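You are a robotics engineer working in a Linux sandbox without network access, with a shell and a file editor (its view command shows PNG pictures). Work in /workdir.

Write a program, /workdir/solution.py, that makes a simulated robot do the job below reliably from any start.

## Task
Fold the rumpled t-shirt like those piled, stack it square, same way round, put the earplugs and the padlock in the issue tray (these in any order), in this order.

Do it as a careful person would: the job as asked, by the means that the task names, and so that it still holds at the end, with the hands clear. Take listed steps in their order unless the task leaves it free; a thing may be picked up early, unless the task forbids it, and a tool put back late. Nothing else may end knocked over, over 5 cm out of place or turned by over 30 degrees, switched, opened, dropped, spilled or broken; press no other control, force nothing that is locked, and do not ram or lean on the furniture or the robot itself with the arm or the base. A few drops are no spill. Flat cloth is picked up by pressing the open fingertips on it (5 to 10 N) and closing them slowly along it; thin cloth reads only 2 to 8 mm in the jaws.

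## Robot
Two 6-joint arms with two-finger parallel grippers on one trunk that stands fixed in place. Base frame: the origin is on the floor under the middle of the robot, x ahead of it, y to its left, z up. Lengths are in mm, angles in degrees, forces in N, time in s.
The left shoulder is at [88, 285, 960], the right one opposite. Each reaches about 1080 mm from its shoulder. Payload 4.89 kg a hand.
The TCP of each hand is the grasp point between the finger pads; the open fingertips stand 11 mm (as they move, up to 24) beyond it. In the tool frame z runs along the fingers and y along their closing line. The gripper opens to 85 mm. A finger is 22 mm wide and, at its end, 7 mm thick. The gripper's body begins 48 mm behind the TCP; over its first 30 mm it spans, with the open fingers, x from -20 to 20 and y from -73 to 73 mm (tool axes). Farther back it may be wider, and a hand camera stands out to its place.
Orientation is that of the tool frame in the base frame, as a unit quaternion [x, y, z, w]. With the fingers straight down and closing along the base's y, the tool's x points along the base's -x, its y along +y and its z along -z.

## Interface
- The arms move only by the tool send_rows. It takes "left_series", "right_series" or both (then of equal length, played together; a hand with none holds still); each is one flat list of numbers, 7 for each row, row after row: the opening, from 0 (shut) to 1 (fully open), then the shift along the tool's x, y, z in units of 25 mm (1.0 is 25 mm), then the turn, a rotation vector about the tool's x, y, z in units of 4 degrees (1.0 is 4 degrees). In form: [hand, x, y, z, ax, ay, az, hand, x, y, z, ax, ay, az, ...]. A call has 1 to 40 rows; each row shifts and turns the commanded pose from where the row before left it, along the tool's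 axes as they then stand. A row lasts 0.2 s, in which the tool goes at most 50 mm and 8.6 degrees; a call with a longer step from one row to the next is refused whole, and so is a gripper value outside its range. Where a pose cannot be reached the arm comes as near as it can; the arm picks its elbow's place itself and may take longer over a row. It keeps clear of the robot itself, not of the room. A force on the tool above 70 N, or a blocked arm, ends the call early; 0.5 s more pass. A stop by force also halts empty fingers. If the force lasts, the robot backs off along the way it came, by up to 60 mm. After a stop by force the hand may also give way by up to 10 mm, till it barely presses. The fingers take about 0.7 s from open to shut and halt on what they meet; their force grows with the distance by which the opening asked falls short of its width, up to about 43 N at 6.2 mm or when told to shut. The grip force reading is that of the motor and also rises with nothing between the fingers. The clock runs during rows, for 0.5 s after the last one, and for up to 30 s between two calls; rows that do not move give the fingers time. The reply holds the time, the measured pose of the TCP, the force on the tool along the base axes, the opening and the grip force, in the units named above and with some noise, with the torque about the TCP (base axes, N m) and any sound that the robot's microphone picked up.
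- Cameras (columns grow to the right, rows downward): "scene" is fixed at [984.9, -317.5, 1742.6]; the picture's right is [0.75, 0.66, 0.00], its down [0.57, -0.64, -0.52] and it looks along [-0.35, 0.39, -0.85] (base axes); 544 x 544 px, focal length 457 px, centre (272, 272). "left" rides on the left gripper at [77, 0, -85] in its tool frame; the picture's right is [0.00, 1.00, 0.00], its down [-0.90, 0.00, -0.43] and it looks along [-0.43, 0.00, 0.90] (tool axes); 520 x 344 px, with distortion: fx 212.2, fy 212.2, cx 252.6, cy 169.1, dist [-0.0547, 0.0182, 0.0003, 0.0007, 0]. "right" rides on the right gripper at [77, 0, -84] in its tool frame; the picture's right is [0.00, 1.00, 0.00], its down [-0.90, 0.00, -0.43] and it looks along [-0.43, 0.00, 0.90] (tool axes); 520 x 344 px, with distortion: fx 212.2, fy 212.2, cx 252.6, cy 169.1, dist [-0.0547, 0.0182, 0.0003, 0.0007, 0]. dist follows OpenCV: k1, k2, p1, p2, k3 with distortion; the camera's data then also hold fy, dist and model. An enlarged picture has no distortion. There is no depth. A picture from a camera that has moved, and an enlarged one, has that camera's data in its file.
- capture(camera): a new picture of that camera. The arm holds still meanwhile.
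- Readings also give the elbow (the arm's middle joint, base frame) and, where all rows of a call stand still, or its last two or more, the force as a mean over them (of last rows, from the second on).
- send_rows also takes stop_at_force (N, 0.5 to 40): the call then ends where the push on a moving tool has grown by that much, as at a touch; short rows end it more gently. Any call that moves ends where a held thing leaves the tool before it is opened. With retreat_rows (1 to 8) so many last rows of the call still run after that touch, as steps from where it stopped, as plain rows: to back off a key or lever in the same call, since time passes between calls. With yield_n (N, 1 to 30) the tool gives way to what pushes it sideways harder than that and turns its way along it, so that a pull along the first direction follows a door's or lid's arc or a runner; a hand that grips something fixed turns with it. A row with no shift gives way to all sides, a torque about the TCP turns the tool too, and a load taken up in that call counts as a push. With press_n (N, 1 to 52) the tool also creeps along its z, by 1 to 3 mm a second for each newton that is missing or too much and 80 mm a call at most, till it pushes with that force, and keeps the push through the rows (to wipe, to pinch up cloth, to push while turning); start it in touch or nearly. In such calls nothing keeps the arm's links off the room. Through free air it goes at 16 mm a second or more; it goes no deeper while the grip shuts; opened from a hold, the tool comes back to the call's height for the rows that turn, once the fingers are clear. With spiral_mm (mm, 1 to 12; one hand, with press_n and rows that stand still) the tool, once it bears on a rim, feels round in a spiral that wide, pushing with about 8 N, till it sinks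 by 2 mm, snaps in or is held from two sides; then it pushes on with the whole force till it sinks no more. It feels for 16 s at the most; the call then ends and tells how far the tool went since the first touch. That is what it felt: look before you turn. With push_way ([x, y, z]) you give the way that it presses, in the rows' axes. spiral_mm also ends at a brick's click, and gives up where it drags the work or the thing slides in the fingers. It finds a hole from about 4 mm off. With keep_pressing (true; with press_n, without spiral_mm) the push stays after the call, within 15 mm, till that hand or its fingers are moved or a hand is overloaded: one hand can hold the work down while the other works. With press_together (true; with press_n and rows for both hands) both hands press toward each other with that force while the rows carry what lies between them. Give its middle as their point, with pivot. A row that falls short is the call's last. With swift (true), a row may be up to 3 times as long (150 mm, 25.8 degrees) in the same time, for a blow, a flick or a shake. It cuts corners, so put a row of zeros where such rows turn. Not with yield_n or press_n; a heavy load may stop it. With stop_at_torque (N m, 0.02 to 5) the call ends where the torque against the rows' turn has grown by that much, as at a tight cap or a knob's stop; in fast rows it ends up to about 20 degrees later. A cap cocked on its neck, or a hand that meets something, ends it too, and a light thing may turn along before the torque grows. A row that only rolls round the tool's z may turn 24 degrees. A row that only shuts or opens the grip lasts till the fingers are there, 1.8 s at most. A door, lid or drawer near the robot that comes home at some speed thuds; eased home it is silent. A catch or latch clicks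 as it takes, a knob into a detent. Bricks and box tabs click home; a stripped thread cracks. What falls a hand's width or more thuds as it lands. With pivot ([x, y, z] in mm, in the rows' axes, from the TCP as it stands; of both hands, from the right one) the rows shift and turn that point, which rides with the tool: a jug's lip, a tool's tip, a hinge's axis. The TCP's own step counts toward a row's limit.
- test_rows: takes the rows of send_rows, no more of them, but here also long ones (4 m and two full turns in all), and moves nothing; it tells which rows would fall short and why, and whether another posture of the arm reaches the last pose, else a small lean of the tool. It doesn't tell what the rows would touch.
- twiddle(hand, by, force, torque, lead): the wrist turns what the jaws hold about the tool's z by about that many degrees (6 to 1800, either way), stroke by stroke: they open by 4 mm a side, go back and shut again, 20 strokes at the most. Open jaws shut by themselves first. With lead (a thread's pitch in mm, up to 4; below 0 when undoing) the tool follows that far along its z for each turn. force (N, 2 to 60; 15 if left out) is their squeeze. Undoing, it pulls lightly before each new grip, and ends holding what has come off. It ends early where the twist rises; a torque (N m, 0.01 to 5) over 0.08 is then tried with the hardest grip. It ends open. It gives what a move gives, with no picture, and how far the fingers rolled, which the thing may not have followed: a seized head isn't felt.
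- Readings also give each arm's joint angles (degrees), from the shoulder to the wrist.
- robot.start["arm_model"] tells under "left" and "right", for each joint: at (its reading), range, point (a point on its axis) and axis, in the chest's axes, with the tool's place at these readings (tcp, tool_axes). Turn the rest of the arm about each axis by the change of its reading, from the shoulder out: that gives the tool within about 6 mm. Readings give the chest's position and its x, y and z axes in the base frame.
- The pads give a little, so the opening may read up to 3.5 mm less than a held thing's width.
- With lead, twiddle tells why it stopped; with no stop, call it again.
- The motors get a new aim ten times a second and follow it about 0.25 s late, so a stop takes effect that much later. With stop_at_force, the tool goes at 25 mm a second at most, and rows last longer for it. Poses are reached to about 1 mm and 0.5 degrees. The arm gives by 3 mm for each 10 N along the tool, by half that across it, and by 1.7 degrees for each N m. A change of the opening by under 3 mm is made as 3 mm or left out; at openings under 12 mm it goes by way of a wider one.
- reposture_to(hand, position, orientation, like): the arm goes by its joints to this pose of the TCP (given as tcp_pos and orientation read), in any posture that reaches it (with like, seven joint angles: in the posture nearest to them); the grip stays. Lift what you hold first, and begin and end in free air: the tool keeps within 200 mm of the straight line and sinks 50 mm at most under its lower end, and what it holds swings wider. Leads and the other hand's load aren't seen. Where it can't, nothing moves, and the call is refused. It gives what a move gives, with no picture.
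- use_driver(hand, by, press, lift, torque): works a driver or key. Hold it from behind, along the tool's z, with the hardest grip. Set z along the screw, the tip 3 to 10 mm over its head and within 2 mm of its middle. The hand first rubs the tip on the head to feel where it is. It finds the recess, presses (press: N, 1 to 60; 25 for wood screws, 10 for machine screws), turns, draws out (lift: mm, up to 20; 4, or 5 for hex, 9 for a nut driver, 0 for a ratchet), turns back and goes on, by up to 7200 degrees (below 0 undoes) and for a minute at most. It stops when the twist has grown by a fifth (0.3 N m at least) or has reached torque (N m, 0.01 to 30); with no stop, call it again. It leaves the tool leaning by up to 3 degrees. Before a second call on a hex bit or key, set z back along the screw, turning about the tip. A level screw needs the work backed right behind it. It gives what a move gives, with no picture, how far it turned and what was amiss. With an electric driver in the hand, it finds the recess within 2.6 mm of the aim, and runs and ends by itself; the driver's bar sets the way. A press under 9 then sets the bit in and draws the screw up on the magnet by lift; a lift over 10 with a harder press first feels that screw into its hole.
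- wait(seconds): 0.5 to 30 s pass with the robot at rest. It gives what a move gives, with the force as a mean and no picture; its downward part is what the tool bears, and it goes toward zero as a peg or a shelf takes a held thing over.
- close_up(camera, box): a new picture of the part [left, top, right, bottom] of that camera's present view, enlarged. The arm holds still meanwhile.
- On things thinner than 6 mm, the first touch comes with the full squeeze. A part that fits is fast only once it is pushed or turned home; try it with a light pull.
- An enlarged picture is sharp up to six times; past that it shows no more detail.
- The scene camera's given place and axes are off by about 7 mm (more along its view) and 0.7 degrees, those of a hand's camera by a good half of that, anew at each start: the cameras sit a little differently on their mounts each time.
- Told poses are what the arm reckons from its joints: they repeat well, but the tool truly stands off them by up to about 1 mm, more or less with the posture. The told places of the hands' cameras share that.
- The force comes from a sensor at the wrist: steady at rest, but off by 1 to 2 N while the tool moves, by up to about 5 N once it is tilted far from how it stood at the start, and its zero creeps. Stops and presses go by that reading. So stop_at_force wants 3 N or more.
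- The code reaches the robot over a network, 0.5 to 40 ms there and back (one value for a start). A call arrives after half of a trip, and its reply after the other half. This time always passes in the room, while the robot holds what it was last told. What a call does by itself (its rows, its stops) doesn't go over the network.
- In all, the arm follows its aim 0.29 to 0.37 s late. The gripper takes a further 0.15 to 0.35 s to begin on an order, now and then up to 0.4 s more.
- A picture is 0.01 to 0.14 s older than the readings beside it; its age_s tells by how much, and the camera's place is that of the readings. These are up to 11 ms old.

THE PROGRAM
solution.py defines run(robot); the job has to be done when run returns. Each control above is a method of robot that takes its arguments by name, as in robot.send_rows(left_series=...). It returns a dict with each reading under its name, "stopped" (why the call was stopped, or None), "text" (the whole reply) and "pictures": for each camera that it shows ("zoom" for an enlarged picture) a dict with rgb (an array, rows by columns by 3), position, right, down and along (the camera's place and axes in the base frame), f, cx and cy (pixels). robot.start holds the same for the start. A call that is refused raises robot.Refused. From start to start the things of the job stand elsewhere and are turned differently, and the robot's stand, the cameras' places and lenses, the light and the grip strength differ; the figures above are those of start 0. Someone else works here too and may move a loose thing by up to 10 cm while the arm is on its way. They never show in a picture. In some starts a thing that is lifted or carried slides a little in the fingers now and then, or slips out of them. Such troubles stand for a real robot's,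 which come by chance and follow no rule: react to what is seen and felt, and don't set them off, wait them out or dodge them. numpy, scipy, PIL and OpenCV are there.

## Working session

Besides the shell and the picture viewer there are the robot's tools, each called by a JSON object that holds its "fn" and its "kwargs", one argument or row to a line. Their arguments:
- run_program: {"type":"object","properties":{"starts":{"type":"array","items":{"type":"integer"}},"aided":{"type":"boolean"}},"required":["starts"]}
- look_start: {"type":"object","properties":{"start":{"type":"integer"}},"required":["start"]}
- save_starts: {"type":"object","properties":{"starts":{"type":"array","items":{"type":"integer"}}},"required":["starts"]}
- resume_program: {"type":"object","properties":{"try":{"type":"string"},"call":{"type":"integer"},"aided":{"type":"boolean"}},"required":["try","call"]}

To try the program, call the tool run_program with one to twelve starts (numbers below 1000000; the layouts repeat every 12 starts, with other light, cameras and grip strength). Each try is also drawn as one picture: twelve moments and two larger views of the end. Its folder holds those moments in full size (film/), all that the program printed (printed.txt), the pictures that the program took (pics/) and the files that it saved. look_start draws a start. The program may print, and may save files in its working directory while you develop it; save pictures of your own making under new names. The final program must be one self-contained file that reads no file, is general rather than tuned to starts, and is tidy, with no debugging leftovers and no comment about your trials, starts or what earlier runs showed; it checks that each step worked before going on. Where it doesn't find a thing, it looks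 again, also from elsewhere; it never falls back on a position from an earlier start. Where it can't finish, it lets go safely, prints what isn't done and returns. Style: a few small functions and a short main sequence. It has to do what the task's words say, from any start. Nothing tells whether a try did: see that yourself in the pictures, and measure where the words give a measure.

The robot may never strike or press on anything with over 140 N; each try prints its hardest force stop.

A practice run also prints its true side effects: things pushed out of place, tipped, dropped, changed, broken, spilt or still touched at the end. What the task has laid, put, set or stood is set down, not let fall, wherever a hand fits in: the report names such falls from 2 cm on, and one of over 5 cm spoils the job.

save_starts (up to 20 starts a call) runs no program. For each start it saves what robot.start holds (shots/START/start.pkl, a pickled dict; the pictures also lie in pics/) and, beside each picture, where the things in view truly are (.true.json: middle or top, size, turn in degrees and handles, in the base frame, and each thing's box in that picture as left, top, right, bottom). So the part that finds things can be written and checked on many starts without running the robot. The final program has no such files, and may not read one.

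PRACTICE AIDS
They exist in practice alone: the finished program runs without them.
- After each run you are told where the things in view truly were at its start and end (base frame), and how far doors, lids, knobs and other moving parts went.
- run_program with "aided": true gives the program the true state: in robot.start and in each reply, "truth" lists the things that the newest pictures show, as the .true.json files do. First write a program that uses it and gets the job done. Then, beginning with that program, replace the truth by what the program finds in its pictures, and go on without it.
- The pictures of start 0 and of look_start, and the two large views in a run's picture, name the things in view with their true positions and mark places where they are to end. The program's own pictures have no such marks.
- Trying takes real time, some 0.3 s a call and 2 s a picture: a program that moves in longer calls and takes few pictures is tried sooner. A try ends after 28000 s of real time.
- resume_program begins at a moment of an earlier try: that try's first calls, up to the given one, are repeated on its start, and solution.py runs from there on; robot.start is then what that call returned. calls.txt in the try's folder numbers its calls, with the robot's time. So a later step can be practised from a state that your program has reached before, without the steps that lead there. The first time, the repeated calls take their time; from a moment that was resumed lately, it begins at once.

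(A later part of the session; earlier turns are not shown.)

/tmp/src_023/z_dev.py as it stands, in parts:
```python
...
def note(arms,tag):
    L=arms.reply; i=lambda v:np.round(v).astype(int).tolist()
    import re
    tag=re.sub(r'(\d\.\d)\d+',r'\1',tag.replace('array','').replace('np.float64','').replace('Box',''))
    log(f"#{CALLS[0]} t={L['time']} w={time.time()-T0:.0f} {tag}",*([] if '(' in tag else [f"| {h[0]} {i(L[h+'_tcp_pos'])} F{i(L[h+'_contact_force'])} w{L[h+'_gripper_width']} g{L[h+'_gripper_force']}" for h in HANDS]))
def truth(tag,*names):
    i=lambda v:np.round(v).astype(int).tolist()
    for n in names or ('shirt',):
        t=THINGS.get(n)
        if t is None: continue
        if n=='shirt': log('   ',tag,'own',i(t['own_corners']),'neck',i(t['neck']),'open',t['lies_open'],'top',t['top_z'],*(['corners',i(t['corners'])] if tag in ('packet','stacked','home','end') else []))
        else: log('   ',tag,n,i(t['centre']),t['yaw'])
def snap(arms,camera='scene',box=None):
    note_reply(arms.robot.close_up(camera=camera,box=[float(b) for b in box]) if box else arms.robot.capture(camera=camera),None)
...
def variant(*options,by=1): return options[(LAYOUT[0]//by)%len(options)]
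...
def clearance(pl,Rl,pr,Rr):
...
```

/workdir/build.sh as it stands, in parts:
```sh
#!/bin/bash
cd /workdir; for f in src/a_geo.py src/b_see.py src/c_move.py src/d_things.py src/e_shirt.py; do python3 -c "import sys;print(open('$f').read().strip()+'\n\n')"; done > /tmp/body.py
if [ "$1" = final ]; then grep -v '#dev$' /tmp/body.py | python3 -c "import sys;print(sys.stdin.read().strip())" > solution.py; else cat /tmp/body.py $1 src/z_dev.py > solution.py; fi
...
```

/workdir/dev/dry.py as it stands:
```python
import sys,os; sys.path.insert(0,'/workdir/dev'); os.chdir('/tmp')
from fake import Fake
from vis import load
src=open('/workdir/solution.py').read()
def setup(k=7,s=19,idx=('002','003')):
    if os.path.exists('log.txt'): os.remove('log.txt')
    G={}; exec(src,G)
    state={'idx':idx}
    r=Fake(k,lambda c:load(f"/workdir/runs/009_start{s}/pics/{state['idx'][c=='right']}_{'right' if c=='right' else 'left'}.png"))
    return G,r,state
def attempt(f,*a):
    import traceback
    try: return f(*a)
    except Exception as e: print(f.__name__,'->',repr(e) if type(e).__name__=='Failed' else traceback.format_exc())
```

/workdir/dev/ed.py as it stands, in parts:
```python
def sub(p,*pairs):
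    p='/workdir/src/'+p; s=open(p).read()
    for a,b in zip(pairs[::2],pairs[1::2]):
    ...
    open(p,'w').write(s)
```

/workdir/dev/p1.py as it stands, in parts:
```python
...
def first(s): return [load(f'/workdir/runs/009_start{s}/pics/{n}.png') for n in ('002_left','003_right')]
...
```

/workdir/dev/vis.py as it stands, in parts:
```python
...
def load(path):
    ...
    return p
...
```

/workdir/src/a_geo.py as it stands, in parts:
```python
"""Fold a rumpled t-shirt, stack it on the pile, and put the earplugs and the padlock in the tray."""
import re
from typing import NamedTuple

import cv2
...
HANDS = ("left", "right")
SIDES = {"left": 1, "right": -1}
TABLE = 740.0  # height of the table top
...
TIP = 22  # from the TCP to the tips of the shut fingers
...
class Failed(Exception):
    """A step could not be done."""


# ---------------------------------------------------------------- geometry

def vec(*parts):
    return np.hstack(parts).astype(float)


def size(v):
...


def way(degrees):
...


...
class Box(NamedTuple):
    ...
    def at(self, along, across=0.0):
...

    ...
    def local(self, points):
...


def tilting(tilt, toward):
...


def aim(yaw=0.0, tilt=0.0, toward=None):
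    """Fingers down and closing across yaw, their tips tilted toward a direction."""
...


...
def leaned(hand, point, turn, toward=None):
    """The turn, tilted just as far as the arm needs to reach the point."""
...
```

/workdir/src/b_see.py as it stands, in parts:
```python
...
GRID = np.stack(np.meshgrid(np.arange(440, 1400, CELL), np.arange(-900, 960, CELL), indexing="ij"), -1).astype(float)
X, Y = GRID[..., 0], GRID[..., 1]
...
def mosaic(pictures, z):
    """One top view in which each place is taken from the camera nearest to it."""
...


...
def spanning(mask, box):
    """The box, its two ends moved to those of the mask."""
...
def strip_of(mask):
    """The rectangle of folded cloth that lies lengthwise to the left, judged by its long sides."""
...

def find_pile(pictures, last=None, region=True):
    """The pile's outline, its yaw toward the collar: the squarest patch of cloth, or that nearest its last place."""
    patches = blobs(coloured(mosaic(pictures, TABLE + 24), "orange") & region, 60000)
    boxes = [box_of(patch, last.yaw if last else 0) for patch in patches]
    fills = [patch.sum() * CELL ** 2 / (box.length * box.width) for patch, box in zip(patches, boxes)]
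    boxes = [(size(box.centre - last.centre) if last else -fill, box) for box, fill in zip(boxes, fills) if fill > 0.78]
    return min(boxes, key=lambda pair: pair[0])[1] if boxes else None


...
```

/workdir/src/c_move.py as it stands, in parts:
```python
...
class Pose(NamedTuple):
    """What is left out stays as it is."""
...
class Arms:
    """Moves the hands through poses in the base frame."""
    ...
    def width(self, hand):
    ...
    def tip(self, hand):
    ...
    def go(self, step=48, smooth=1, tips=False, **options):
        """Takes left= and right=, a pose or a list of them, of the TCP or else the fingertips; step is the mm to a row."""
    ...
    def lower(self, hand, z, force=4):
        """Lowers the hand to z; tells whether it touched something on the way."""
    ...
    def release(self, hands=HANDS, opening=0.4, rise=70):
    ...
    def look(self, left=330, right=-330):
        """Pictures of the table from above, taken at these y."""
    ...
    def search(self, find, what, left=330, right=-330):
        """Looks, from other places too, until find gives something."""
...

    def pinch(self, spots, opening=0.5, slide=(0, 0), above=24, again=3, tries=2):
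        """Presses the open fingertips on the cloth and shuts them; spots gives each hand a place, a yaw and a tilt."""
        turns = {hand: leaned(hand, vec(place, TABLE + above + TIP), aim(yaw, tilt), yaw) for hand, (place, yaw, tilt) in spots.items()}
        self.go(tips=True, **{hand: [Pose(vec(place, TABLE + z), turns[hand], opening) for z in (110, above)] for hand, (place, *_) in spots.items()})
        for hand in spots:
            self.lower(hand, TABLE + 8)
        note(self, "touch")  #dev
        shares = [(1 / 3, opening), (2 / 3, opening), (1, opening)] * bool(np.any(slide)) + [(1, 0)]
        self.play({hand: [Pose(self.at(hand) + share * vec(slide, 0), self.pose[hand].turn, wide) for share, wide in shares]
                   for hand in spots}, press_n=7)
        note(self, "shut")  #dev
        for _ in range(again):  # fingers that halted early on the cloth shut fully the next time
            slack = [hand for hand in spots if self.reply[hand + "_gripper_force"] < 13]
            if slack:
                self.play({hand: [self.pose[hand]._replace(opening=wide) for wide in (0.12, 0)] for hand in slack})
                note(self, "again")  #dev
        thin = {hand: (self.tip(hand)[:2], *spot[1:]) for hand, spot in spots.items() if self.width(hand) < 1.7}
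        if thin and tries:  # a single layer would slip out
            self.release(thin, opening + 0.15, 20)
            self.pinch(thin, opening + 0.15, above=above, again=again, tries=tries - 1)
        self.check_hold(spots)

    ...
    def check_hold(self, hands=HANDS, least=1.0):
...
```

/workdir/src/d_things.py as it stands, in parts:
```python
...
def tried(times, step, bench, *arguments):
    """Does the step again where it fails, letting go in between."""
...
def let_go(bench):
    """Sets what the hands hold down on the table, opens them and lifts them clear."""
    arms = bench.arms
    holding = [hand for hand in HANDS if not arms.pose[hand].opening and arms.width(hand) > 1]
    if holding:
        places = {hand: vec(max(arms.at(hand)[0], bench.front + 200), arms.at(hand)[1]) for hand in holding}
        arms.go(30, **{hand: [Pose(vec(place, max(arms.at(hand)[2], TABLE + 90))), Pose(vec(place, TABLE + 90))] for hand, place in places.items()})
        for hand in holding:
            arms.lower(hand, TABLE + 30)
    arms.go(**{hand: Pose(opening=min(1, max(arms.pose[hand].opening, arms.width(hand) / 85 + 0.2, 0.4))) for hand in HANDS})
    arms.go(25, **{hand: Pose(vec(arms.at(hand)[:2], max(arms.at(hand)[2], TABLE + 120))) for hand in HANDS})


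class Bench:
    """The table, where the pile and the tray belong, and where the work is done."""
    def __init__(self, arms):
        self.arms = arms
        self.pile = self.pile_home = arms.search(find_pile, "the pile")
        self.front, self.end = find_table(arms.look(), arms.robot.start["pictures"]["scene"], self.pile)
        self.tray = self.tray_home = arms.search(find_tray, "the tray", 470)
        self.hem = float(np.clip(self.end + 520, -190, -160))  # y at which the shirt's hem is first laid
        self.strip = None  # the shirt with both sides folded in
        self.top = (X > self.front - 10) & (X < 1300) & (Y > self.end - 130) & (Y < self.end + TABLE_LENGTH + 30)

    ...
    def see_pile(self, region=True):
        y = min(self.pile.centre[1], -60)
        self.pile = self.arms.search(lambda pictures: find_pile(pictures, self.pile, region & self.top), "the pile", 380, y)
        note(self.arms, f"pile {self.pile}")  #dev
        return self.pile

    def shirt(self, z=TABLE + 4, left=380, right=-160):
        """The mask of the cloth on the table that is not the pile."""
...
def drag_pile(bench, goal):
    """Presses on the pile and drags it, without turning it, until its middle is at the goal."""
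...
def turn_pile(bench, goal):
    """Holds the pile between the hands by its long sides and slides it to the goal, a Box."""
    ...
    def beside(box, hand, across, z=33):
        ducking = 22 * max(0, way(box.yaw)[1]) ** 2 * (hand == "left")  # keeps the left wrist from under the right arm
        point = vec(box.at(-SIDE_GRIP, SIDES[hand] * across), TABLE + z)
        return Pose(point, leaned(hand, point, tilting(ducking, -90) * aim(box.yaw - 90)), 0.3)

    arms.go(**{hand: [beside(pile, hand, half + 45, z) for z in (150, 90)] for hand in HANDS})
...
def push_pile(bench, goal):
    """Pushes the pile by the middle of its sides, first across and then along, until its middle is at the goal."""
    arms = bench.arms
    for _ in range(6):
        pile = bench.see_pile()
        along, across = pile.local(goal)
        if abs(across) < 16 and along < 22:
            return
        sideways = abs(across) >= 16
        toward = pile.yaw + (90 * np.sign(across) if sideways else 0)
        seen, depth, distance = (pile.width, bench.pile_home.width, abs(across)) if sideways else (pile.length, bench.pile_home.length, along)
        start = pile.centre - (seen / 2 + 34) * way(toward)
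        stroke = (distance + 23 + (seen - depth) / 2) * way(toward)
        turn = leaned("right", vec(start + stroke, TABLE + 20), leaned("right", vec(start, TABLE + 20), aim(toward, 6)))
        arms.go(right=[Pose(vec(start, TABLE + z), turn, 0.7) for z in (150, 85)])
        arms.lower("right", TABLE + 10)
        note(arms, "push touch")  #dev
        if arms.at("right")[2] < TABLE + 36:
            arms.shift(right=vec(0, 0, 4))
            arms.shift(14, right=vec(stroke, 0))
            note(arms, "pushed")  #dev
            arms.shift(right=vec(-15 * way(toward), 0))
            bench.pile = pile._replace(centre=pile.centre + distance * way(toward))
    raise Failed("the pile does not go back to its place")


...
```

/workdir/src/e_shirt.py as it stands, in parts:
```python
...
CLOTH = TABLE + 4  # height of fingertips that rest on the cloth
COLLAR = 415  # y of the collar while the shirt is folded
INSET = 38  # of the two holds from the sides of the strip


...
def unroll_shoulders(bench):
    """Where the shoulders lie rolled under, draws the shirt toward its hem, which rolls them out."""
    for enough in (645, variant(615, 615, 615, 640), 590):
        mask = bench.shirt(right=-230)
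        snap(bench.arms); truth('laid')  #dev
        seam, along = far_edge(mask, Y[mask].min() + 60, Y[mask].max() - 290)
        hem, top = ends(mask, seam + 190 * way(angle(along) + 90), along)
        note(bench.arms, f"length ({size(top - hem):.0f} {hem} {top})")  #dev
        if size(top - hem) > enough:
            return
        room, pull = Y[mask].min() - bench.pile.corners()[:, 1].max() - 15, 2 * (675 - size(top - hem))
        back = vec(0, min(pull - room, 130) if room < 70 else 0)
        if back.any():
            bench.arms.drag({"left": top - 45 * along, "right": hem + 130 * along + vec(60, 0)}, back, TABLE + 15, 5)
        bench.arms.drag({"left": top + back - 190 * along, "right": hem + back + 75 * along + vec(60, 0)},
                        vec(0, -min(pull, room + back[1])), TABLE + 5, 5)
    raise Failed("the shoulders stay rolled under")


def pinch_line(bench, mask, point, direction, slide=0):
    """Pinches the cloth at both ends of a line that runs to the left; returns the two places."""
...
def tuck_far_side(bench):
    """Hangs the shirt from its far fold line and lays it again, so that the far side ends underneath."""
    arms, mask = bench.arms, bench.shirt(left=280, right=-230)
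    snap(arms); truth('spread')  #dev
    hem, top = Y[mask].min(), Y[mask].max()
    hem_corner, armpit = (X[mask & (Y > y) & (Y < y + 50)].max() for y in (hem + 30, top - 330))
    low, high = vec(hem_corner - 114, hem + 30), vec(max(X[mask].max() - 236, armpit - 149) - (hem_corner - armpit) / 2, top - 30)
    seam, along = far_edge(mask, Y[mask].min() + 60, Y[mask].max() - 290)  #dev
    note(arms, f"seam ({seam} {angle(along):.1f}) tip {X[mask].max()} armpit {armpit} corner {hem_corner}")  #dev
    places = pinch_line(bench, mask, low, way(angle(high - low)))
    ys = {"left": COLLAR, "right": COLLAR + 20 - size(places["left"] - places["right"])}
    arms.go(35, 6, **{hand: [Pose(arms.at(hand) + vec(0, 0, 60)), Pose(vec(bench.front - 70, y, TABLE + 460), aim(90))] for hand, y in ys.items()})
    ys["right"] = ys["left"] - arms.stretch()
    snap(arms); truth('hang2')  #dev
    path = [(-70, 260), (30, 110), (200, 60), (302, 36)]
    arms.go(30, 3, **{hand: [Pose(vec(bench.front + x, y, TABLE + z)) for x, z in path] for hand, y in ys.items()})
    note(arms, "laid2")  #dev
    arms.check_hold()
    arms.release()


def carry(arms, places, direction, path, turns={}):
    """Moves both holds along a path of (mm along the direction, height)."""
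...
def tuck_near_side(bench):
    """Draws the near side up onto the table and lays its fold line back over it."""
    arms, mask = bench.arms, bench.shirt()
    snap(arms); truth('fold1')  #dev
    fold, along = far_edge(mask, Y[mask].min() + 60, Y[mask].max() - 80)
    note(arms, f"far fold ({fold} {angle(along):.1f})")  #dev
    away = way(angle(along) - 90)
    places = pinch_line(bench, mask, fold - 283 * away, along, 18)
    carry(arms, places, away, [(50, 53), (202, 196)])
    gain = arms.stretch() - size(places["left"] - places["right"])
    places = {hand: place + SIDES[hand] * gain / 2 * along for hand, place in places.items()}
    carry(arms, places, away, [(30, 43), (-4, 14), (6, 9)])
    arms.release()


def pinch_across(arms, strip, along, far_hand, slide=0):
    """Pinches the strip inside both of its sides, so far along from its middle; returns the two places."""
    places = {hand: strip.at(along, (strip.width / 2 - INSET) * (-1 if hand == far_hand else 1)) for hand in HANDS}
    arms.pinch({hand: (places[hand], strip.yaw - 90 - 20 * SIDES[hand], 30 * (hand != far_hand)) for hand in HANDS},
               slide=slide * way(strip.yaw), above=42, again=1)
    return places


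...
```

View /workdir/pics/t.png

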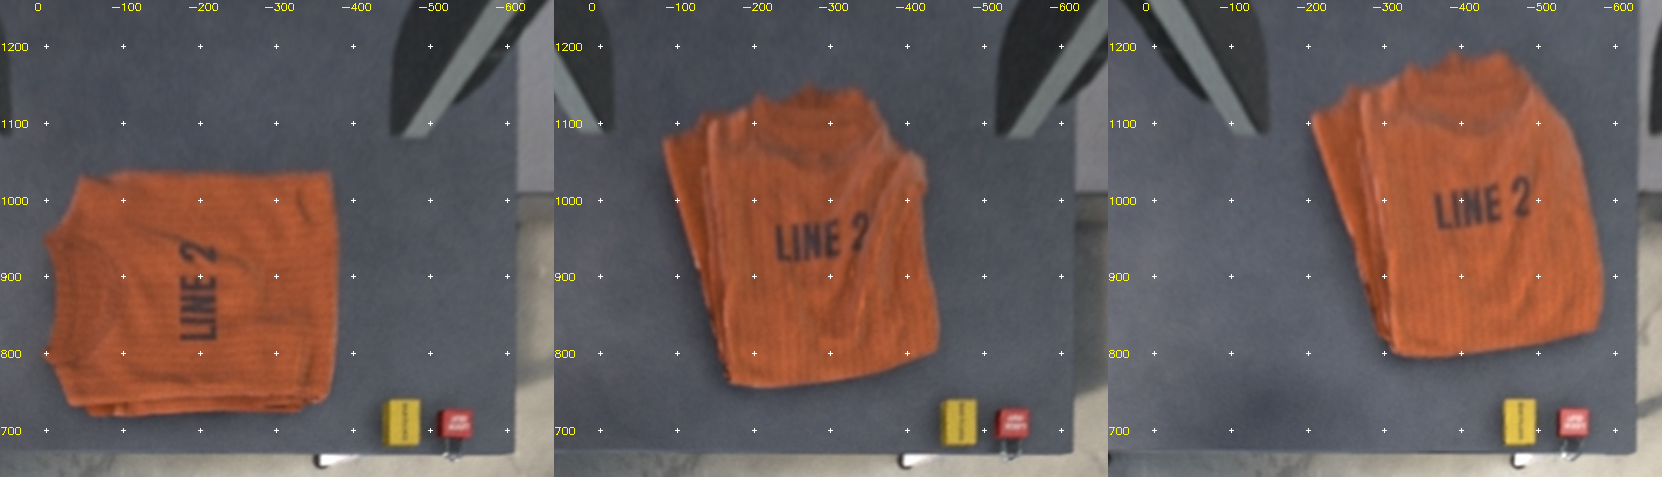

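```bash
cd /workdir && sed -n '/== (tuck_near_side)/,/== (tuck_lower_half)/p' runs/024_start91/log.txt | cut -c1-200; grep -H "length (" runs/024_start*/log.txt | sed 's/.*start//; s/\/log.*length (/ /' | cut -c1-8 | tr '\n' ';'; echo; cat dev/clr.py | head -30; for k in 84 85 86 87 88 89 90 91 92 93 94 95; do sed -n '/== (tuck_near_side)/,/== (tuck_lower_half)/p' runs/024_start$k/log.txt | grep -E 'carried|taut' | tail -2 | cut -c1-150; done
```

```text
#132 t=202.5 w=1234 == (tuck_near_side)
    fold1 own [[606, -232, 690], [846, -226, 742], [742, 319, 741], [604, 298, 575]] neck [801, 436, 742] open 0.65 top 767.0
#136 t=205.6 w=1247 far fold ([948.  92.] 90.9)
#136 t=205.6 w=1247 line ([660. 426.] [ 670. -229.] 655)
#139 t=212.9 w=1291 touch | l [661, 403, 765] F[1, 1, 0] w42.9 g0.0 | r [669, -205, 765] F[0, 0, 2] w42.4 g0.1
#140 t=219.2 w=1383 shut | l [679, 403, 766] F[0, -2, 6] w4.1 g39.1 | r [688, -205, 767] F[0, 2, 7] w5.1 g4.8
#141 t=230.8 w=1536 again | l [679, 403, 766] F[0, -2, 6] w4.1 g38.6 | r [687, -205, 767] F[-1, 1, 2] w3.5 g13.0
#142 t=234.3 w=1575 carried | l [864, 405, 957] F[0, 0, -1] w4.1 g38.9 | r [871, -202, 959] F[0, 1, -1] w3.5 g13.1
#143 t=236.1 w=1590 taut | l [864, 421, 957] F[1, -3, -1] w4.1 g38.4 | r [871, -218, 959] F[0, 3, -1] w3.5 g12.6
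#144 t=239.8 w=1632 carried | l [664, 419, 776] F[0, -3, 0] w4.1 g39.1 | r [675, -220, 775] F[0, 3, 1] w3.5 g13.3
#146 t=242.6 w=1669 == (tuck_lower_half)
84 547 [;84 643 [;85 576 [;85 669 [;86 559 [;86 657 [;87 575 [;87 661 [;88 555 [;88 651 [;89 581 [;89 658 [;90 612 [;90 654 [;91 549 [;91 654 [;92 587 [;92 655 [;93 545 [;93 621 [;94 575 [;94 637 [;95 560 [;95 662 [;
import numpy as np
from scipy.spatial.transform import Rotation as Rot
def skeleton(hand,p,R):
    s=1 if hand=='left' else -1; root=np.array([60,420*s,960.]); f=R.apply([0,0,1]); c=np.asarray(p,float)-242*f; w=c-root
    sw=np.arctan2(w[1],w[0])+s*np.arcsin(134/np.hypot(w[0],w[1])); n=np.array([-np.sin(sw),np.cos(sw),0]); u=np.array([np.cos(sw),np.sin(sw),0])
    l=np.cross(f,n); l/=np.linalg.norm(l); w2=c-100*l; w1=w2+s*127*n
    a,b=(w1-root)@u,(w1-root)[2]; d=min(np.hypot(a,b),816.9)
    t=np.arctan2(b,a)+np.arccos((425**2+d*d-392**2)/(2*425*d)); e=root+425*(np.cos(t)*u+[0,0,np.sin(t)])
    T=lambda *v:p+R.apply(v)
    return {'upper':(root-s*138*n,e-s*138*n,60),'elbow':(e-s*138*n,e+s*10*n,60),'fore':(e-s*7*n,w1,42),'w1':(w1+s*10*n,w2,42),'w2':(w2-50*l,c,42),'hand':(c-45*f,T(0,0,-100),42),
            'body':(T(0,-35,-70),T(0,35,-70),30),'fing':(T(0,0,-50),T(0,0,10),18),'cam':(T(40,0,-110),T(77,0,-90),22)},np.hypot(a,b)
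def clearance(pl,Rl,pr,Rr):
    A,_=skeleton('left',pl,Rl); B,_=skeleton('right',pr,Rr); t=np.linspace(0,1,25)[:,None]
    best=(1e9,'')
    for i,(a,b,r) in A.items():
        P=a+t*(b-a)
        for j,(c,d,q) in B.items():
            v=d-c; k=np.clip((P-c)@v/(v@v),0,1)[:,None]; m=np.linalg.norm(P-c-k*v,axis=1).min()-r-q
            if m<best[0]: best=(m,i+'/'+j)
    return best
#130 t=220.7 w=1385 taut | l [857, 423, 958] F[0, -2, -1] w3.9 g19.9 | r [876, -216, 960] F[0, 3, -1] w3.9 g19.9
#131 t=224.3 w=1426 carried | l [661, 418, 776] F[0, -4, 1] w3.9 g20.2 | r [679, -222, 776] F[0, 3, 1] w3.9 g19.8
#137 t=232.0 w=1367 taut | l [918, 406, 958] F[0, -4, 1] w4.1 g13.2 | r [925, -232, 957] F[0, 4, 0] w3.2 g42.9
#138 t=235.7 w=1410 carried | l [723, 404, 776] F[-1, -4, 1] w4.1 g13.4 | r [731, -234, 776] F[0, 4, 1] w3.2 g42.1
#134 t=246.4 w=1594 taut | l [865, 417, 958] F[0, -3, 0] w3.6 g7.6 | r [861, -226, 957] F[0, 2, -1] w2.9 g31.2
#135 t=250.1 w=1631 carried | l [668, 418, 776] F[0, -2, 1] w3.6 g8.2 | r [664, -226, 776] F[-1, 3, 0] w2.9 g30.9
#136 t=231.0 w=1419 taut | l [822, 411, 958] F[0, -3, 0] w3.1 g39.2 | r [817, -230, 959] F[0, 3, 1] w3.5 g38.9
#137 t=234.7 w=1464 carried | l [623, 411, 776] F[-1, -3, 2] w3.1 g38.9 | r [618, -229, 776] F[0, 2, 2] w3.5 g39.4
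#133 t=243.6 w=1752 taut | l [815, 412, 958] F[0, -3, -1] w3.5 g32.5 | r [806, -220, 961] F[0, 4, -1] w2.7 g33.1
#134 t=247.3 w=1789 carried | l [618, 415, 775] F[0, -3, 0] w3.5 g32.3 | r [610, -217, 774] F[0, 4, 1] w2.7 g32.7
#133 t=241.2 w=1440 taut | l [821, 405, 957] F[0, -3, -2] w3.5 g13.1 | r [806, -235, 958] F[0, 2, -2] w3.1 g32.4
#134 t=244.9 w=1479 carried | l [623, 408, 776] F[-1, -2, 0] w3.5 g13.2 | r [611, -232, 775] F[1, 2, 0] w3.1 g32.9
#128 t=219.6 w=1453 taut | l [842, 405, 957] F[0, -3, -1] w3.6 g13.8 | r [861, -232, 958] F[1, 4, 0] w2.8 g33.3
#129 t=223.3 w=1495 carried | l [645, 399, 777] F[0, -4, 0] w3.6 g13.6 | r [665, -239, 776] F[0, 3, 1] w2.8 g33.9
#143 t=236.1 w=1590 taut | l [864, 421, 957] F[1, -3, -1] w4.1 g38.4 | r [871, -218, 959] F[0, 3, -1] w3.5 g12.6
#144 t=239.8 w=1632 carried | l [664, 419, 776] F[0, -3, 0] w4.1 g39.1 | r [675, -220, 775] F[0, 3, 1] w3.5 g13.3
#129 t=221.6 w=1404 taut | l [802, 397, 957] F[0, -4, -1] w4.0 g14.6 | r [818, -251, 957] F[-2, 3, -1] w4.0 g13.1
#130 t=225.3 w=1443 carried | l [606, 393, 775] F[0, -4, 0] w4.0 g14.9 | r [621, -255, 776] F[0, 3, 0] w4.0 g13.2
#142 t=269.6 w=1762 taut | l [921, 438, 957] F[0, -3, 0] w3.2 g32.8 | r [924, -211, 958] F[-1, 3, 0] w3.6 g32.6
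#143 t=273.2 w=1802 carried | l [724, 436, 776] F[0, -3, 2] w3.2 g33.2 | r [728, -214, 776] F[-1, 3, 0] w3.6 g32.8
#133 t=242.9 w=1656 taut | l [914, 407, 958] F[-1, -3, 0] w3.5 g26.8 | r [913, -220, 958] F[0, 3, 0] w3.2 g26.5
#134 t=246.6 w=1695 carried | l [719, 408, 775] F[0, -4, 0] w3.5 g26.9 | r [717, -219, 775] F[0, 4, 1] w3.2 g27.1
#134 t=249.3 w=1645 taut | l [815, 407, 957] F[0, -3, -1] w4.0 g12.5 | r [812, -227, 958] F[0, 3, -1] w4.0 g11.0
#135 t=253.0 w=1679 carried | l [619, 409, 776] F[-1, -3, 1] w4.0 g12.7 | r [614, -225, 776] F[0, 3, 1] w4.0 g11.1
```

```bash
cd /workdir && cat > /tmp/c.py <<'E'
import sys; sys.path.insert(0,'/workdir/dev')
exec(open('/workdir/src/a_geo.py').read()); from clr import clearance
for far,y in (('left',75),('right',45)):
  for x0 in (730,780,836,850):
    for tf,tn,sp in ((0,30,20),(12,30,20),(15,35,20),(15,35,25),(20,40,25)):
        P={};ln={}
        for h in HANDS:
            place=vec(x0+(106 if h==far else -106),y); yaw=-sp*SIDES[h]
            R=leaned(h,vec(place,TABLE+42+TIP),aim(yaw,tf if h==far else tn),yaw)
            P[h]=(vec(place,TABLE+12)-R.apply([0,0,TIP]),R); ln[h]=np.degrees(np.arccos(-R.apply([0,0,1])[2]))
        c=clearance(*P['left'],*P['right'])
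        print(far,x0,tf,tn,sp,'lean',round(ln[far]),'clear',round(c[0]),c[1])
E
python3 /tmp/c.py
```

```text
/tmp/c.py:10: RuntimeWarning: invalid value encountered in arccos
  P[h]=(vec(place,TABLE+12)-R.apply([0,0,TIP]),R); ln[h]=np.degrees(np.arccos(-R.apply([0,0,1])[2]))
Traceback (most recent call last):
  File "/tmp/c.py", line 12, in <module>
    print(far,x0,tf,tn,sp,'lean',round(ln[far]),'clear',round(c[0]),c[1])
                                 ~~~~~^^^^^^^^^
ValueError: cannot convert float NaN to integer
```

```bash
cd /workdir && sed -i 's/np.arccos(-R.apply(\[0,0,1\])\[2\])/np.arccos(min(1,-R.apply([0,0,1])[2]))/' /tmp/c.py && python3 /tmp/c.py
```

```text
left 730 0 30 20 lean 0 clear 114 w2/hand
left 730 12 30 20 lean 12 clear 68 w2/hand
left 730 15 35 20 lean 15 clear 72 w2/hand
left 730 15 35 25 lean 15 clear 79 w2/hand
left 730 20 40 25 lean 20 clear 76 w2/hand
left 780 0 30 20 lean 0 clear 113 w2/hand
left 780 12 30 20 lean 12 clear 67 w2/hand
left 780 15 35 20 lean 15 clear 70 w2/hand
left 780 15 35 25 lean 15 clear 77 w2/hand
left 780 20 40 25 lean 20 clear 75 w2/hand
left 836 0 30 20 lean 12 clear 65 w2/hand
left 836 12 30 20 lean 12 clear 65 w2/hand
left 836 15 35 20 lean 15 clear 69 w2/hand
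left 836 15 35 25 lean 15 clear 76 w2/hand
left 836 20 40 25 lean 20 clear 73 w2/hand
left 850 0 30 20 lean 15 clear 55 w2/hand
left 850 12 30 20 lean 15 clear 55 w2/hand
left 850 15 35 20 lean 15 clear 69 w2/hand
left 850 15 35 25 lean 15 clear 75 w2/hand
left 850 20 40 25 lean 20 clear 73 w2/hand
right 730 0 30 20 lean 1 clear 123 hand/w2
right 730 12 30 20 lean 12 clear 84 hand/w2
right 730 15 35 20 lean 15 clear 88 hand/w2
right 730 15 35 25 lean 15 clear 95 hand/w2
right 730 20 40 25 lean 20 clear 92 hand/w2
right 780 0 30 20 lean 12 clear 81 hand/w2
right 780 12 30 20 lean 12 clear 81 hand/w2
right 780 15 35 20 lean 15 clear 85 hand/w2
right 780 15 35 25 lean 15 clear 92 hand/w2
right 780 20 40 25 lean 20 clear 90 hand/w2
right 836 0 30 20 lean 26 clear 44 hand/w2
right 836 12 30 20 lean 26 clear 44 hand/w2
right 836 15 35 20 lean 26 clear 53 hand/w2
right 836 15 35 25 lean 25 clear 66 body/w2
right 836 20 40 25 lean 25 clear 73 body/w2
right 850 0 30 20 lean 30 clear 33 body/w2
right 850 12 30 20 lean 30 clear 33 body/w2
right 850 15 35 20 lean 30 clear 39 body/w2
right 850 15 35 25 lean 29 clear 54 body/w2
right 850 20 40 25 lean 29 clear 60 body/w2
```

```bash
cd /workdir && python3 -c "
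import pickle
s=pickle.load(open('shots/0/start.pkl','rb'))
for j in s['arm_model']['right']['joints'] if 'joints' in s['arm_model']['right'] else s['arm_model']['right']: print(j)
print(s['right_joint angles'])
"; cat dev/ed.py; cat /tmp/d.py; for k in 84 85 86 93 94; do sed -n '/== (return_pile)/,$p' runs/024_start$k/log.txt | grep -E 'squeezed|turned' | cut -c1-150; done
```

```text
at
range
point
axis
slides
tcp
tool_axes
[17.3, 9.3, 0.0, 94.1, 103.5, 90.0, 17.3]
def sub(p,*pairs):
    p='/workdir/src/'+p; s=open(p).read()
    for a,b in zip(pairs[::2],pairs[1::2]):
        assert s.count(a)==1,(p,a,s.count(a)); s=s.replace(a,b)
    open(p,'w').write(s)
import sys; sys.path.insert(0,'/workdir/dev')
from dry import *
G,r,st=setup(0,12); a=G['Arms'](r); b=G['Bench'](a)
attempt(G['clear_table'],b)
st['idx']=('002','003')
class P:
    pass
oc=a.capture
def cap(h):
    if a.at('right')[2]<950 and h=='right': return load('/workdir/runs/009_start12/pics/032_right.png')
    return oc(h)
a.capture=cap
attempt(G['spread'],b); a.capture=oc
st['idx']=('049','050'); b.see_pile()
for idx,f in ((('049','050'),'tuck_far_side'),(('068','069'),'tuck_near_side'),(('084','085'),'tuck_lower_half')):
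    st['idx']=idx; attempt(G[f],b)
st['idx']=('100','101'); G['drag_pile']=lambda *a:None; tp=G['turn_pile']
G['turn_pile']=lambda b,g:(attempt(tp,b,g))
attempt(G['stack'],b); attempt(G['return_pile'],b); attempt(G['let_go'],b)
print(open('/tmp/log.txt').read()[-6000:])
#197 t=348.5 w=2188 squeezed | l [645, -222, 773] F[-5, 1, -1] w25.7 g0.6 | r [951, -204, 774] F[4, 1, 0] w25.7 g0.6
#198 t=355.9 w=2313 turned | l [867, -103, 773] F[-2, 7, -2] w25.7 g0.0 | r [908, -408, 772] F[1, -6, -2] w25.7 g0.3
#204 t=361.6 w=2387 squeezed | l [704, -221, 774] F[-3, -1, 0] w25.2 g0.1 | r [1007, -211, 772] F[2, 1, 0] w26.0 g0.1
#205 t=369.1 w=2488 turned | l [939, -93, 773] F[-2, 9, 2] w25.2 g0.9 | r [933, -407, 774] F[0, -5, 2] w26.0 g0.8
#202 t=376.7 w=2383 squeezed | l [629, -209, 772] F[-5, 0, 1] w26.0 g0.0 | r [934, -196, 773] F[4, 1, -2] w25.3 g0.1
#203 t=384.2 w=2486 turned | l [951, -97, 779] F[-5, 7, 10] w24.3 g1.0 | r [902, -400, 773] F[-1, -5, -1] w25.3 g0.5
#209 t=397.3 w=2557 squeezed | l [718, -217, 772] F[-6, 1, 0] w26.0 g0.1 | r [1025, -211, 775] F[4, -1, 2] w25.7 g0.0
#210 t=404.8 w=2678 turned | l [912, -102, 774] F[-1, 6, 0] w26.0 g0.3 | r [952, -409, 771] F[-1, -6, -1] w26.0 g0.2
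#207 t=390.9 w=2573 squeezed | l [682, -225, 776] F[-3, 1, 0] w25.3 g0.8 | r [994, -216, 773] F[2, -1, 0] w25.6 g0.1
#208 t=398.5 w=2657 turned | l [937, -99, 772] F[-3, 7, 0] w25.6 g0.1 | r [938, -406, 772] F[2, -6, -1] w25.6 g0.2
```

```bash
cd /workdir && python3 -c "
import pickle
s=pickle.load(open('shots/0/start.pkl','rb'))
m=s['arm_model']['right']; print(m['at'],m['range'],m['axis'])
"; grep -h "joint" runs/0*/log.txt | cut -c1-200 | sort | uniq -c | sort -rn | head
```

```text
[17.28, 9.35, 0.0, 94.14, 103.53, 89.99, 17.3] [[-170.0, 170.0], [-95.0, 112.0], [0.0, 0.0], [2.0, 164.0], [-66.0, 273.0], [-170.0, 170.0], [-175.0, 175.0]] [[0.0, 0.0, 1.0], [-0.2971, 0.9548, 0.0], [0.0, 0.0, 0.0], [-0.2971, 0.9548, 0.0], [0.2971, -0.9548, 0.0], [-0.9548, -0.2971, -0.0008], [0.0007, 0.0004, -1.0]]
      2 570 -127 0t30/180 tiltR 0 right hand would fall short: row 2 (row 2: joint 6 at its end (1 is at the shoulder); short by 4.0 mm and 3.0 degrees; another posture of the arm reaches the last pose)
      1 right_joint angles: [26.3, 51.0, 0.0, 71.9, 123.4, 90.0, -60.5]
      1 right_joint angles: [18.7, 65.5, 0.0, 41.5, 107.0, 89.6, -65.2]
      1 right joints allow a turn about the tool's z of: [240.0, -110.0]
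      1 right joints allow a turn about the tool's z of: [230.0, -110.0]
      1 pair 675 200 32 ['right hand would fall short: row 1, 2 (row 1: joint 3 at its end (1 is at the shoulder); short by 7.0 mm and 0.0 degrees; no clear posture reaches the', 'ok', 'ok', 'ok']
      1 pair 675 200 22 ['right hand would fall short: row 1, 2 (row 1: joint 3 at its end (1 is at the shoulder); short by 7.0 mm and 0.0 degrees; no clear posture reaches the', 'ok', 'ok', 'ok']
      1 left_joint angles: [0.5, 41.2, 0.0, 92.8, 134.4, 90.3, 87.3]
      1 left_joint angles: [-1.1, 69.5, 0.0, 35.1, 104.3, 89.7, 83.2]
      1 left joints allow a turn about the tool's z of: [260.0, -80.0]
```

```bash
cd /workdir && python3 -c "
from PIL import Image
import glob
for f in sorted(glob.glob('runs/024_start93/film/*'))[:1]: print(Image.open(f).size)
fs=['runs/024_start93/film/08_279s.png','runs/024_start93/film/10_453s.png','runs/024_start93/film/09_320s.png','runs/024_start93/film/04_115s.png']
ims=[Image.open(f).convert('RGB') for f in fs]; w,h=ims[0].size
M=Image.new('RGB',(2*w,2*h))
for k,i in enumerate(ims): M.paste(i,((k%2)*w,(k//2)*h))
M.save('pics/t.png')
"
```

```text
(640, 400)
```

View /workdir/pics/t.png

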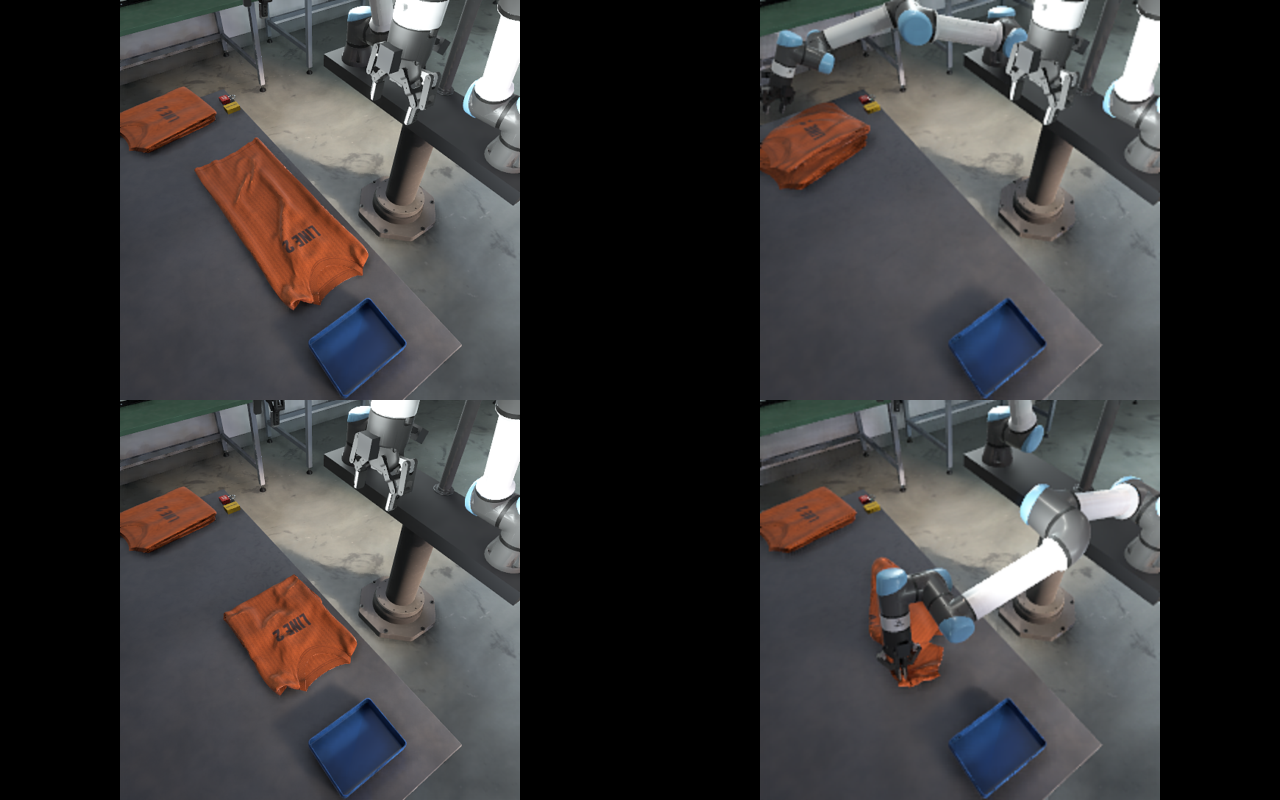

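```bash
cd /workdir && rm -rf /tmp/src_024 && cp -r src /tmp/src_024 && python3 - <<'E'
import sys; sys.path.insert(0,'dev')
from ed import sub
sub('a_geo.py','import re\n','import re\nfrom contextlib import suppress\n',
'''    """A step could not be done."""
''','''    """A step could not be done."""


def expect(what, value, low, high):
    if not low <= value <= high:
        raise Failed(f"{what} is {value:.0f} mm, not {low:.0f} to {high:.0f}")
''')
sub('b_see.py','def find_pile(pictures, last=None, region=True):','def find_pile(pictures, last=None, region=True, z=TABLE + 24):',
'mosaic(pictures, TABLE + 24), "orange") & region, 60000','mosaic(pictures, z), "orange") & region, 60000')
sub('c_move.py','above=24, again=3, tries=2):','above=24, again=3, least=1.7, tries=2):',
'if self.width(hand) < 1.7}','if self.width(hand) < least}',
'# a single layer would slip out','# the fingers missed the lower layers',
'above=above, again=again, tries=tries - 1)','above=above, again=again, least=least, tries=tries - 1)')
sub('d_things.py',
'''    if holding:
        places = {hand: vec(max(arms.at(hand)[0], bench.front + 200), arms.at(hand)[1]) for hand in holding}
        arms.go(30, **{hand: [Pose(vec(place, max(arms.at(hand)[2], TABLE + 90))), Pose(vec(place, TABLE + 90))] for hand, place in places.items()})
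        for hand in holding:
            arms.lower(hand, TABLE + 30)
''','''    places = {hand: vec(max(arms.at(hand)[0], bench.front + 200), arms.at(hand)[1]) for hand in holding}
    if holding:
        with suppress(Failed):
            arms.go(30, **{hand: [Pose(vec(place, z)) for z in (max(arms.at(hand)[2], TABLE + 90), TABLE + 90)]
                           for hand, place in places.items()})
            for hand in holding:
                arms.lower(hand, TABLE + 30)
''',
'''        self.strip = None  # the shirt with both sides folded in
''','''        self.folded = None  # outline of the shirt once both sides are folded in
        self.pile_edge = TABLE + 24  # height at which the pile shows its outline
''',
'''        self.pile = self.arms.search(lambda pictures: find_pile(pictures, self.pile, region & self.top), "the pile", 380, y)
''','''        self.pile = self.arms.search(lambda pictures: find_pile(pictures, self.pile, region & self.top, self.pile_edge),
                                     "the pile", 380, y)
''',
'''        return Pose(point, leaned(hand, point, tilting(ducking, -90) * aim(box.yaw - 90)), 0.3)
''','''        turn = leaned(hand, point, tilting(ducking, -90) * aim(box.yaw - 90))
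        overhang = max(0, SIDES[hand] * way(box.yaw + 90) @ turn.apply([0, 0, 1])[:2])  # a hand that leans over the pile rides higher
        return Pose(point + vec(0, 0, 28 * overhang), turn, 0.3)
''',
'''        if abs(across) < 16 and along < 22:
            return
        sideways = abs(across) >= 16
''','''        truth('back', 'shirt', 'pile', 'pile0')  #dev
        sideways = abs(across) > 20
        if not sideways and along < 25:
            return
''',
'if arms.at("right")[2] < TABLE + 36:','if arms.tip("right")[2] < TABLE + 34:')
s=open('src/e_shirt.py').read()
a=s.index('def pinch_across'); 
s=s[:a]+'''def pinch_across(arms, cloth, along, far_hand, slide=0, least=2.8):
    """Pinches all layers inside both sides of the folded cloth, so far along from its middle; returns the two places."""
    places = {hand: cloth.at(along, (cloth.width / 2 - 30) * (-1 if hand == far_hand else 1)) for hand in HANDS}
    arms.pinch({hand: (places[hand], cloth.yaw - 90 - 20 * SIDES[hand], 15 if hand == far_hand else 35) for hand in HANDS},
               slide=slide * way(cloth.yaw), above=42, again=1, least=least)
    return places


def tuck_lower_half(bench):
    """Lifts the strip at its cross fold and lays it back over the lower half."""
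    arms, mask = bench.arms, bench.shirt(TABLE + 8)
    snap(arms); truth('fold2')  #dev
    strip = bench.folded = strip_of(mask)
    note(arms, f"strip {strip}")  #dev
    expect("the width with both sides folded in", strip.width, 235, 320)
    expect("the shirt's length", strip.length, 590, 730)
    places = pinch_across(arms, strip, strip.length / 2 - 366, "left", 18)
    turns = {"right": tilting(20, strip.yaw) * arms.pose["right"].turn}
    carry(arms, places, way(strip.yaw), [(50, 53), (105, 105), (280, 105)], turns)
    snap(arms); truth('hang3')  #dev
    carry(arms, places, way(strip.yaw), [(63, 105), (10, 45), (-40, 18)])
    arms.release()


def fetch_pile(bench):
    """Brings the pile up to the fold of the shirt, turned the same way."""
    mask = bench.shirt(TABLE + 12, 330, -100)
    snap(bench.arms, 'left', (60, 0, 400, 300)); snap(bench.arms); truth('packet')  #dev
    packet = bench.folded = spanning(mask, bench.folded)
    note(bench.arms, f"packet {packet}")  #dev
    expect("the folded shirt's length", packet.length, 325, 420)
    drag_pile(bench, vec(bench.front + 295, Y[mask].min() - 100 - bench.pile.width / 2))
    truth('staged', 'pile', 'pile0')  #dev
    goal = bench.pile._replace(centre=packet.at(-packet.length / 2 - 26 - bench.pile.length / 2), yaw=packet.yaw)
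    turn_pile(bench, goal._replace(centre=goal.at(0, -2), yaw=goal.yaw - 3))  # it turns a little farther than the hands
    seen = bench.see_pile(packet.local(GRID)[..., 0] < -packet.length / 2 - 5)
    truth('turned', 'pile', 'pile0'); note(bench.arms, f"goal {goal}")  #dev
    if size(seen.centre - goal.centre) < 18 and abs(seen.yaw - goal.yaw) < 6:
        bench.pile = goal  # the hands place it more exactly than the camera sees it


def stack(bench):
    """Draws the folded shirt onto the pile, fold first."""
    arms, packet, pile = bench.arms, bench.folded, bench.pile
    places = pinch_across(arms, packet, 18 - packet.length / 2, "right", least=variant(1.7, 2.8))
    half = size(places["left"] - places["right"]) / 2 + 2
    start = packet._replace(centre=(places["left"] + places["right"]) / 2)
    path = [(start, -10, 58), (pile, pile.length / 2 - 60, 72), (pile, 65 - pile.length / 2, 72), (pile, 13 - pile.length / 2, 59)]
    turns = {"left": tilting(20, -90) * arms.pose["left"].turn}
    arms.go(18, 3, True, **{hand: [Pose(vec(box.at(along, side * half), CLOTH + height), turns.get(hand)) for box, along, height in path]
                            for hand, side in SIDES.items()})
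    note(arms, "slid")  #dev
    arms.check_hold()
    arms.release()
    bench.pile_edge = TABLE + 50


def check_stack(bench):
    """Makes sure that the shirt covers the pile and no more."""
    pile, seen = bench.pile, bench.see_pile()
    bench.pile = pile
    snap(bench.arms, 'right', (90, 0, 430, 344)); truth('stacked', 'shirt', 'pile', 'pile0')  #dev
    expect("the stack's length", seen.length, pile.length - 25, pile.length + 50)
    expect("the stack's width", seen.width, pile.width - 25, pile.width + 50)


def return_pile(bench):
    """Turns the pile back as near its place as both hands reach and pushes it the rest of the way."""
    home = bench.pile_home._replace(centre=np.maximum(bench.pile_home.centre, (bench.front + 290, -np.inf)))
    if abs(bench.pile.yaw - home.yaw) > 20:
        turn_pile(bench, home._replace(centre=np.minimum(home.at(0, max(0, -250 - home.centre[1])), (965, np.inf))))
    push_pile(bench, home.centre)
    snap(bench.arms, 'right', (90, 0, 430, 344)); truth('home', 'shirt', 'pile', 'pile0')  #dev


def clear_hands(bench):
    bench.arms.look()


# ---------------------------------------------------------------- the job

def run(robot):
    try:
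        bench = Bench(Arms(robot))
    except Failed as trouble:
        print(f"Nothing is done: {trouble}")
        return
    note(bench.arms, f"bench ({bench.front} {bench.end} {bench.hem}) {bench.pile}")  #dev
    parts = {"folding and stacking the shirt": (clear_table, spread, unroll_shoulders, tuck_far_side, tuck_near_side,
                                                tuck_lower_half, park_items, fetch_pile, stack, check_stack),
             "putting the pile back": (return_pile,),
             "putting the earplugs and the padlock in the tray": (fill_tray,),
             "taking the hands clear": (clear_hands,)}
    for part, steps in parts.items():
        try:
            for step in steps:
                note(bench.arms, f"== ({step.__name__})")  #dev
                tried(2, step, bench)
        except (Failed, robot.Refused) as trouble:
            print(f"Not done: {part}: {trouble}")
'''
open('src/e_shirt.py','w').write(s)
sub('e_shirt.py','INSET = 38  # of the two holds from the sides of the strip\n','WIDTH = 271  # between the two long folds\n',
'(645, variant(615, 615, 615, 640), 590)','(645, 645, 600)',
'''    hem_corner, armpit = (X[mask & (Y > y) & (Y < y + 50)].max() for y in (hem + 30, top - 330))
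    low, high = vec(hem_corner - 114, hem + 30), vec(max(X[mask].max() - 236, armpit - 149) - (hem_corner - armpit) / 2, top - 30)
''','''    hem_corner, armpit = (X[mask & (Y > y) & (Y < y + 50)].max() for y in (hem + 30, top - 330))
    low, high = vec(hem_corner - 114, hem + 30), vec(armpit - 153, top - 30)
''',
'(302, 36)]','(290, 36)]',
'''    places = pinch_line(bench, mask, fold - 283 * away, along, 18)
''','''    expect("the cloth beyond the far fold", ((GRID[mask] - fold) @ away).max(), 0, 50)
    places = pinch_line(bench, mask, fold - WIDTH * away, along, 18)
''')
E
grep -n "class Refused\|Refused" dev/dry.py; cat dev/dry.py | head -50
```

```text
import sys,os; sys.path.insert(0,'/workdir/dev'); os.chdir('/tmp')
from fake import Fake
from vis import load
src=open('/workdir/solution.py').read()
def setup(k=7,s=19,idx=('002','003')):
    if os.path.exists('log.txt'): os.remove('log.txt')
    G={}; exec(src,G)
    state={'idx':idx}
    r=Fake(k,lambda c:load(f"/workdir/runs/009_start{s}/pics/{state['idx'][c=='right']}_{'right' if c=='right' else 'left'}.png"))
    return G,r,state
def attempt(f,*a):
    import traceback
    try: return f(*a)
    except Exception as e: print(f.__name__,'->',repr(e) if type(e).__name__=='Failed' else traceback.format_exc())
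```

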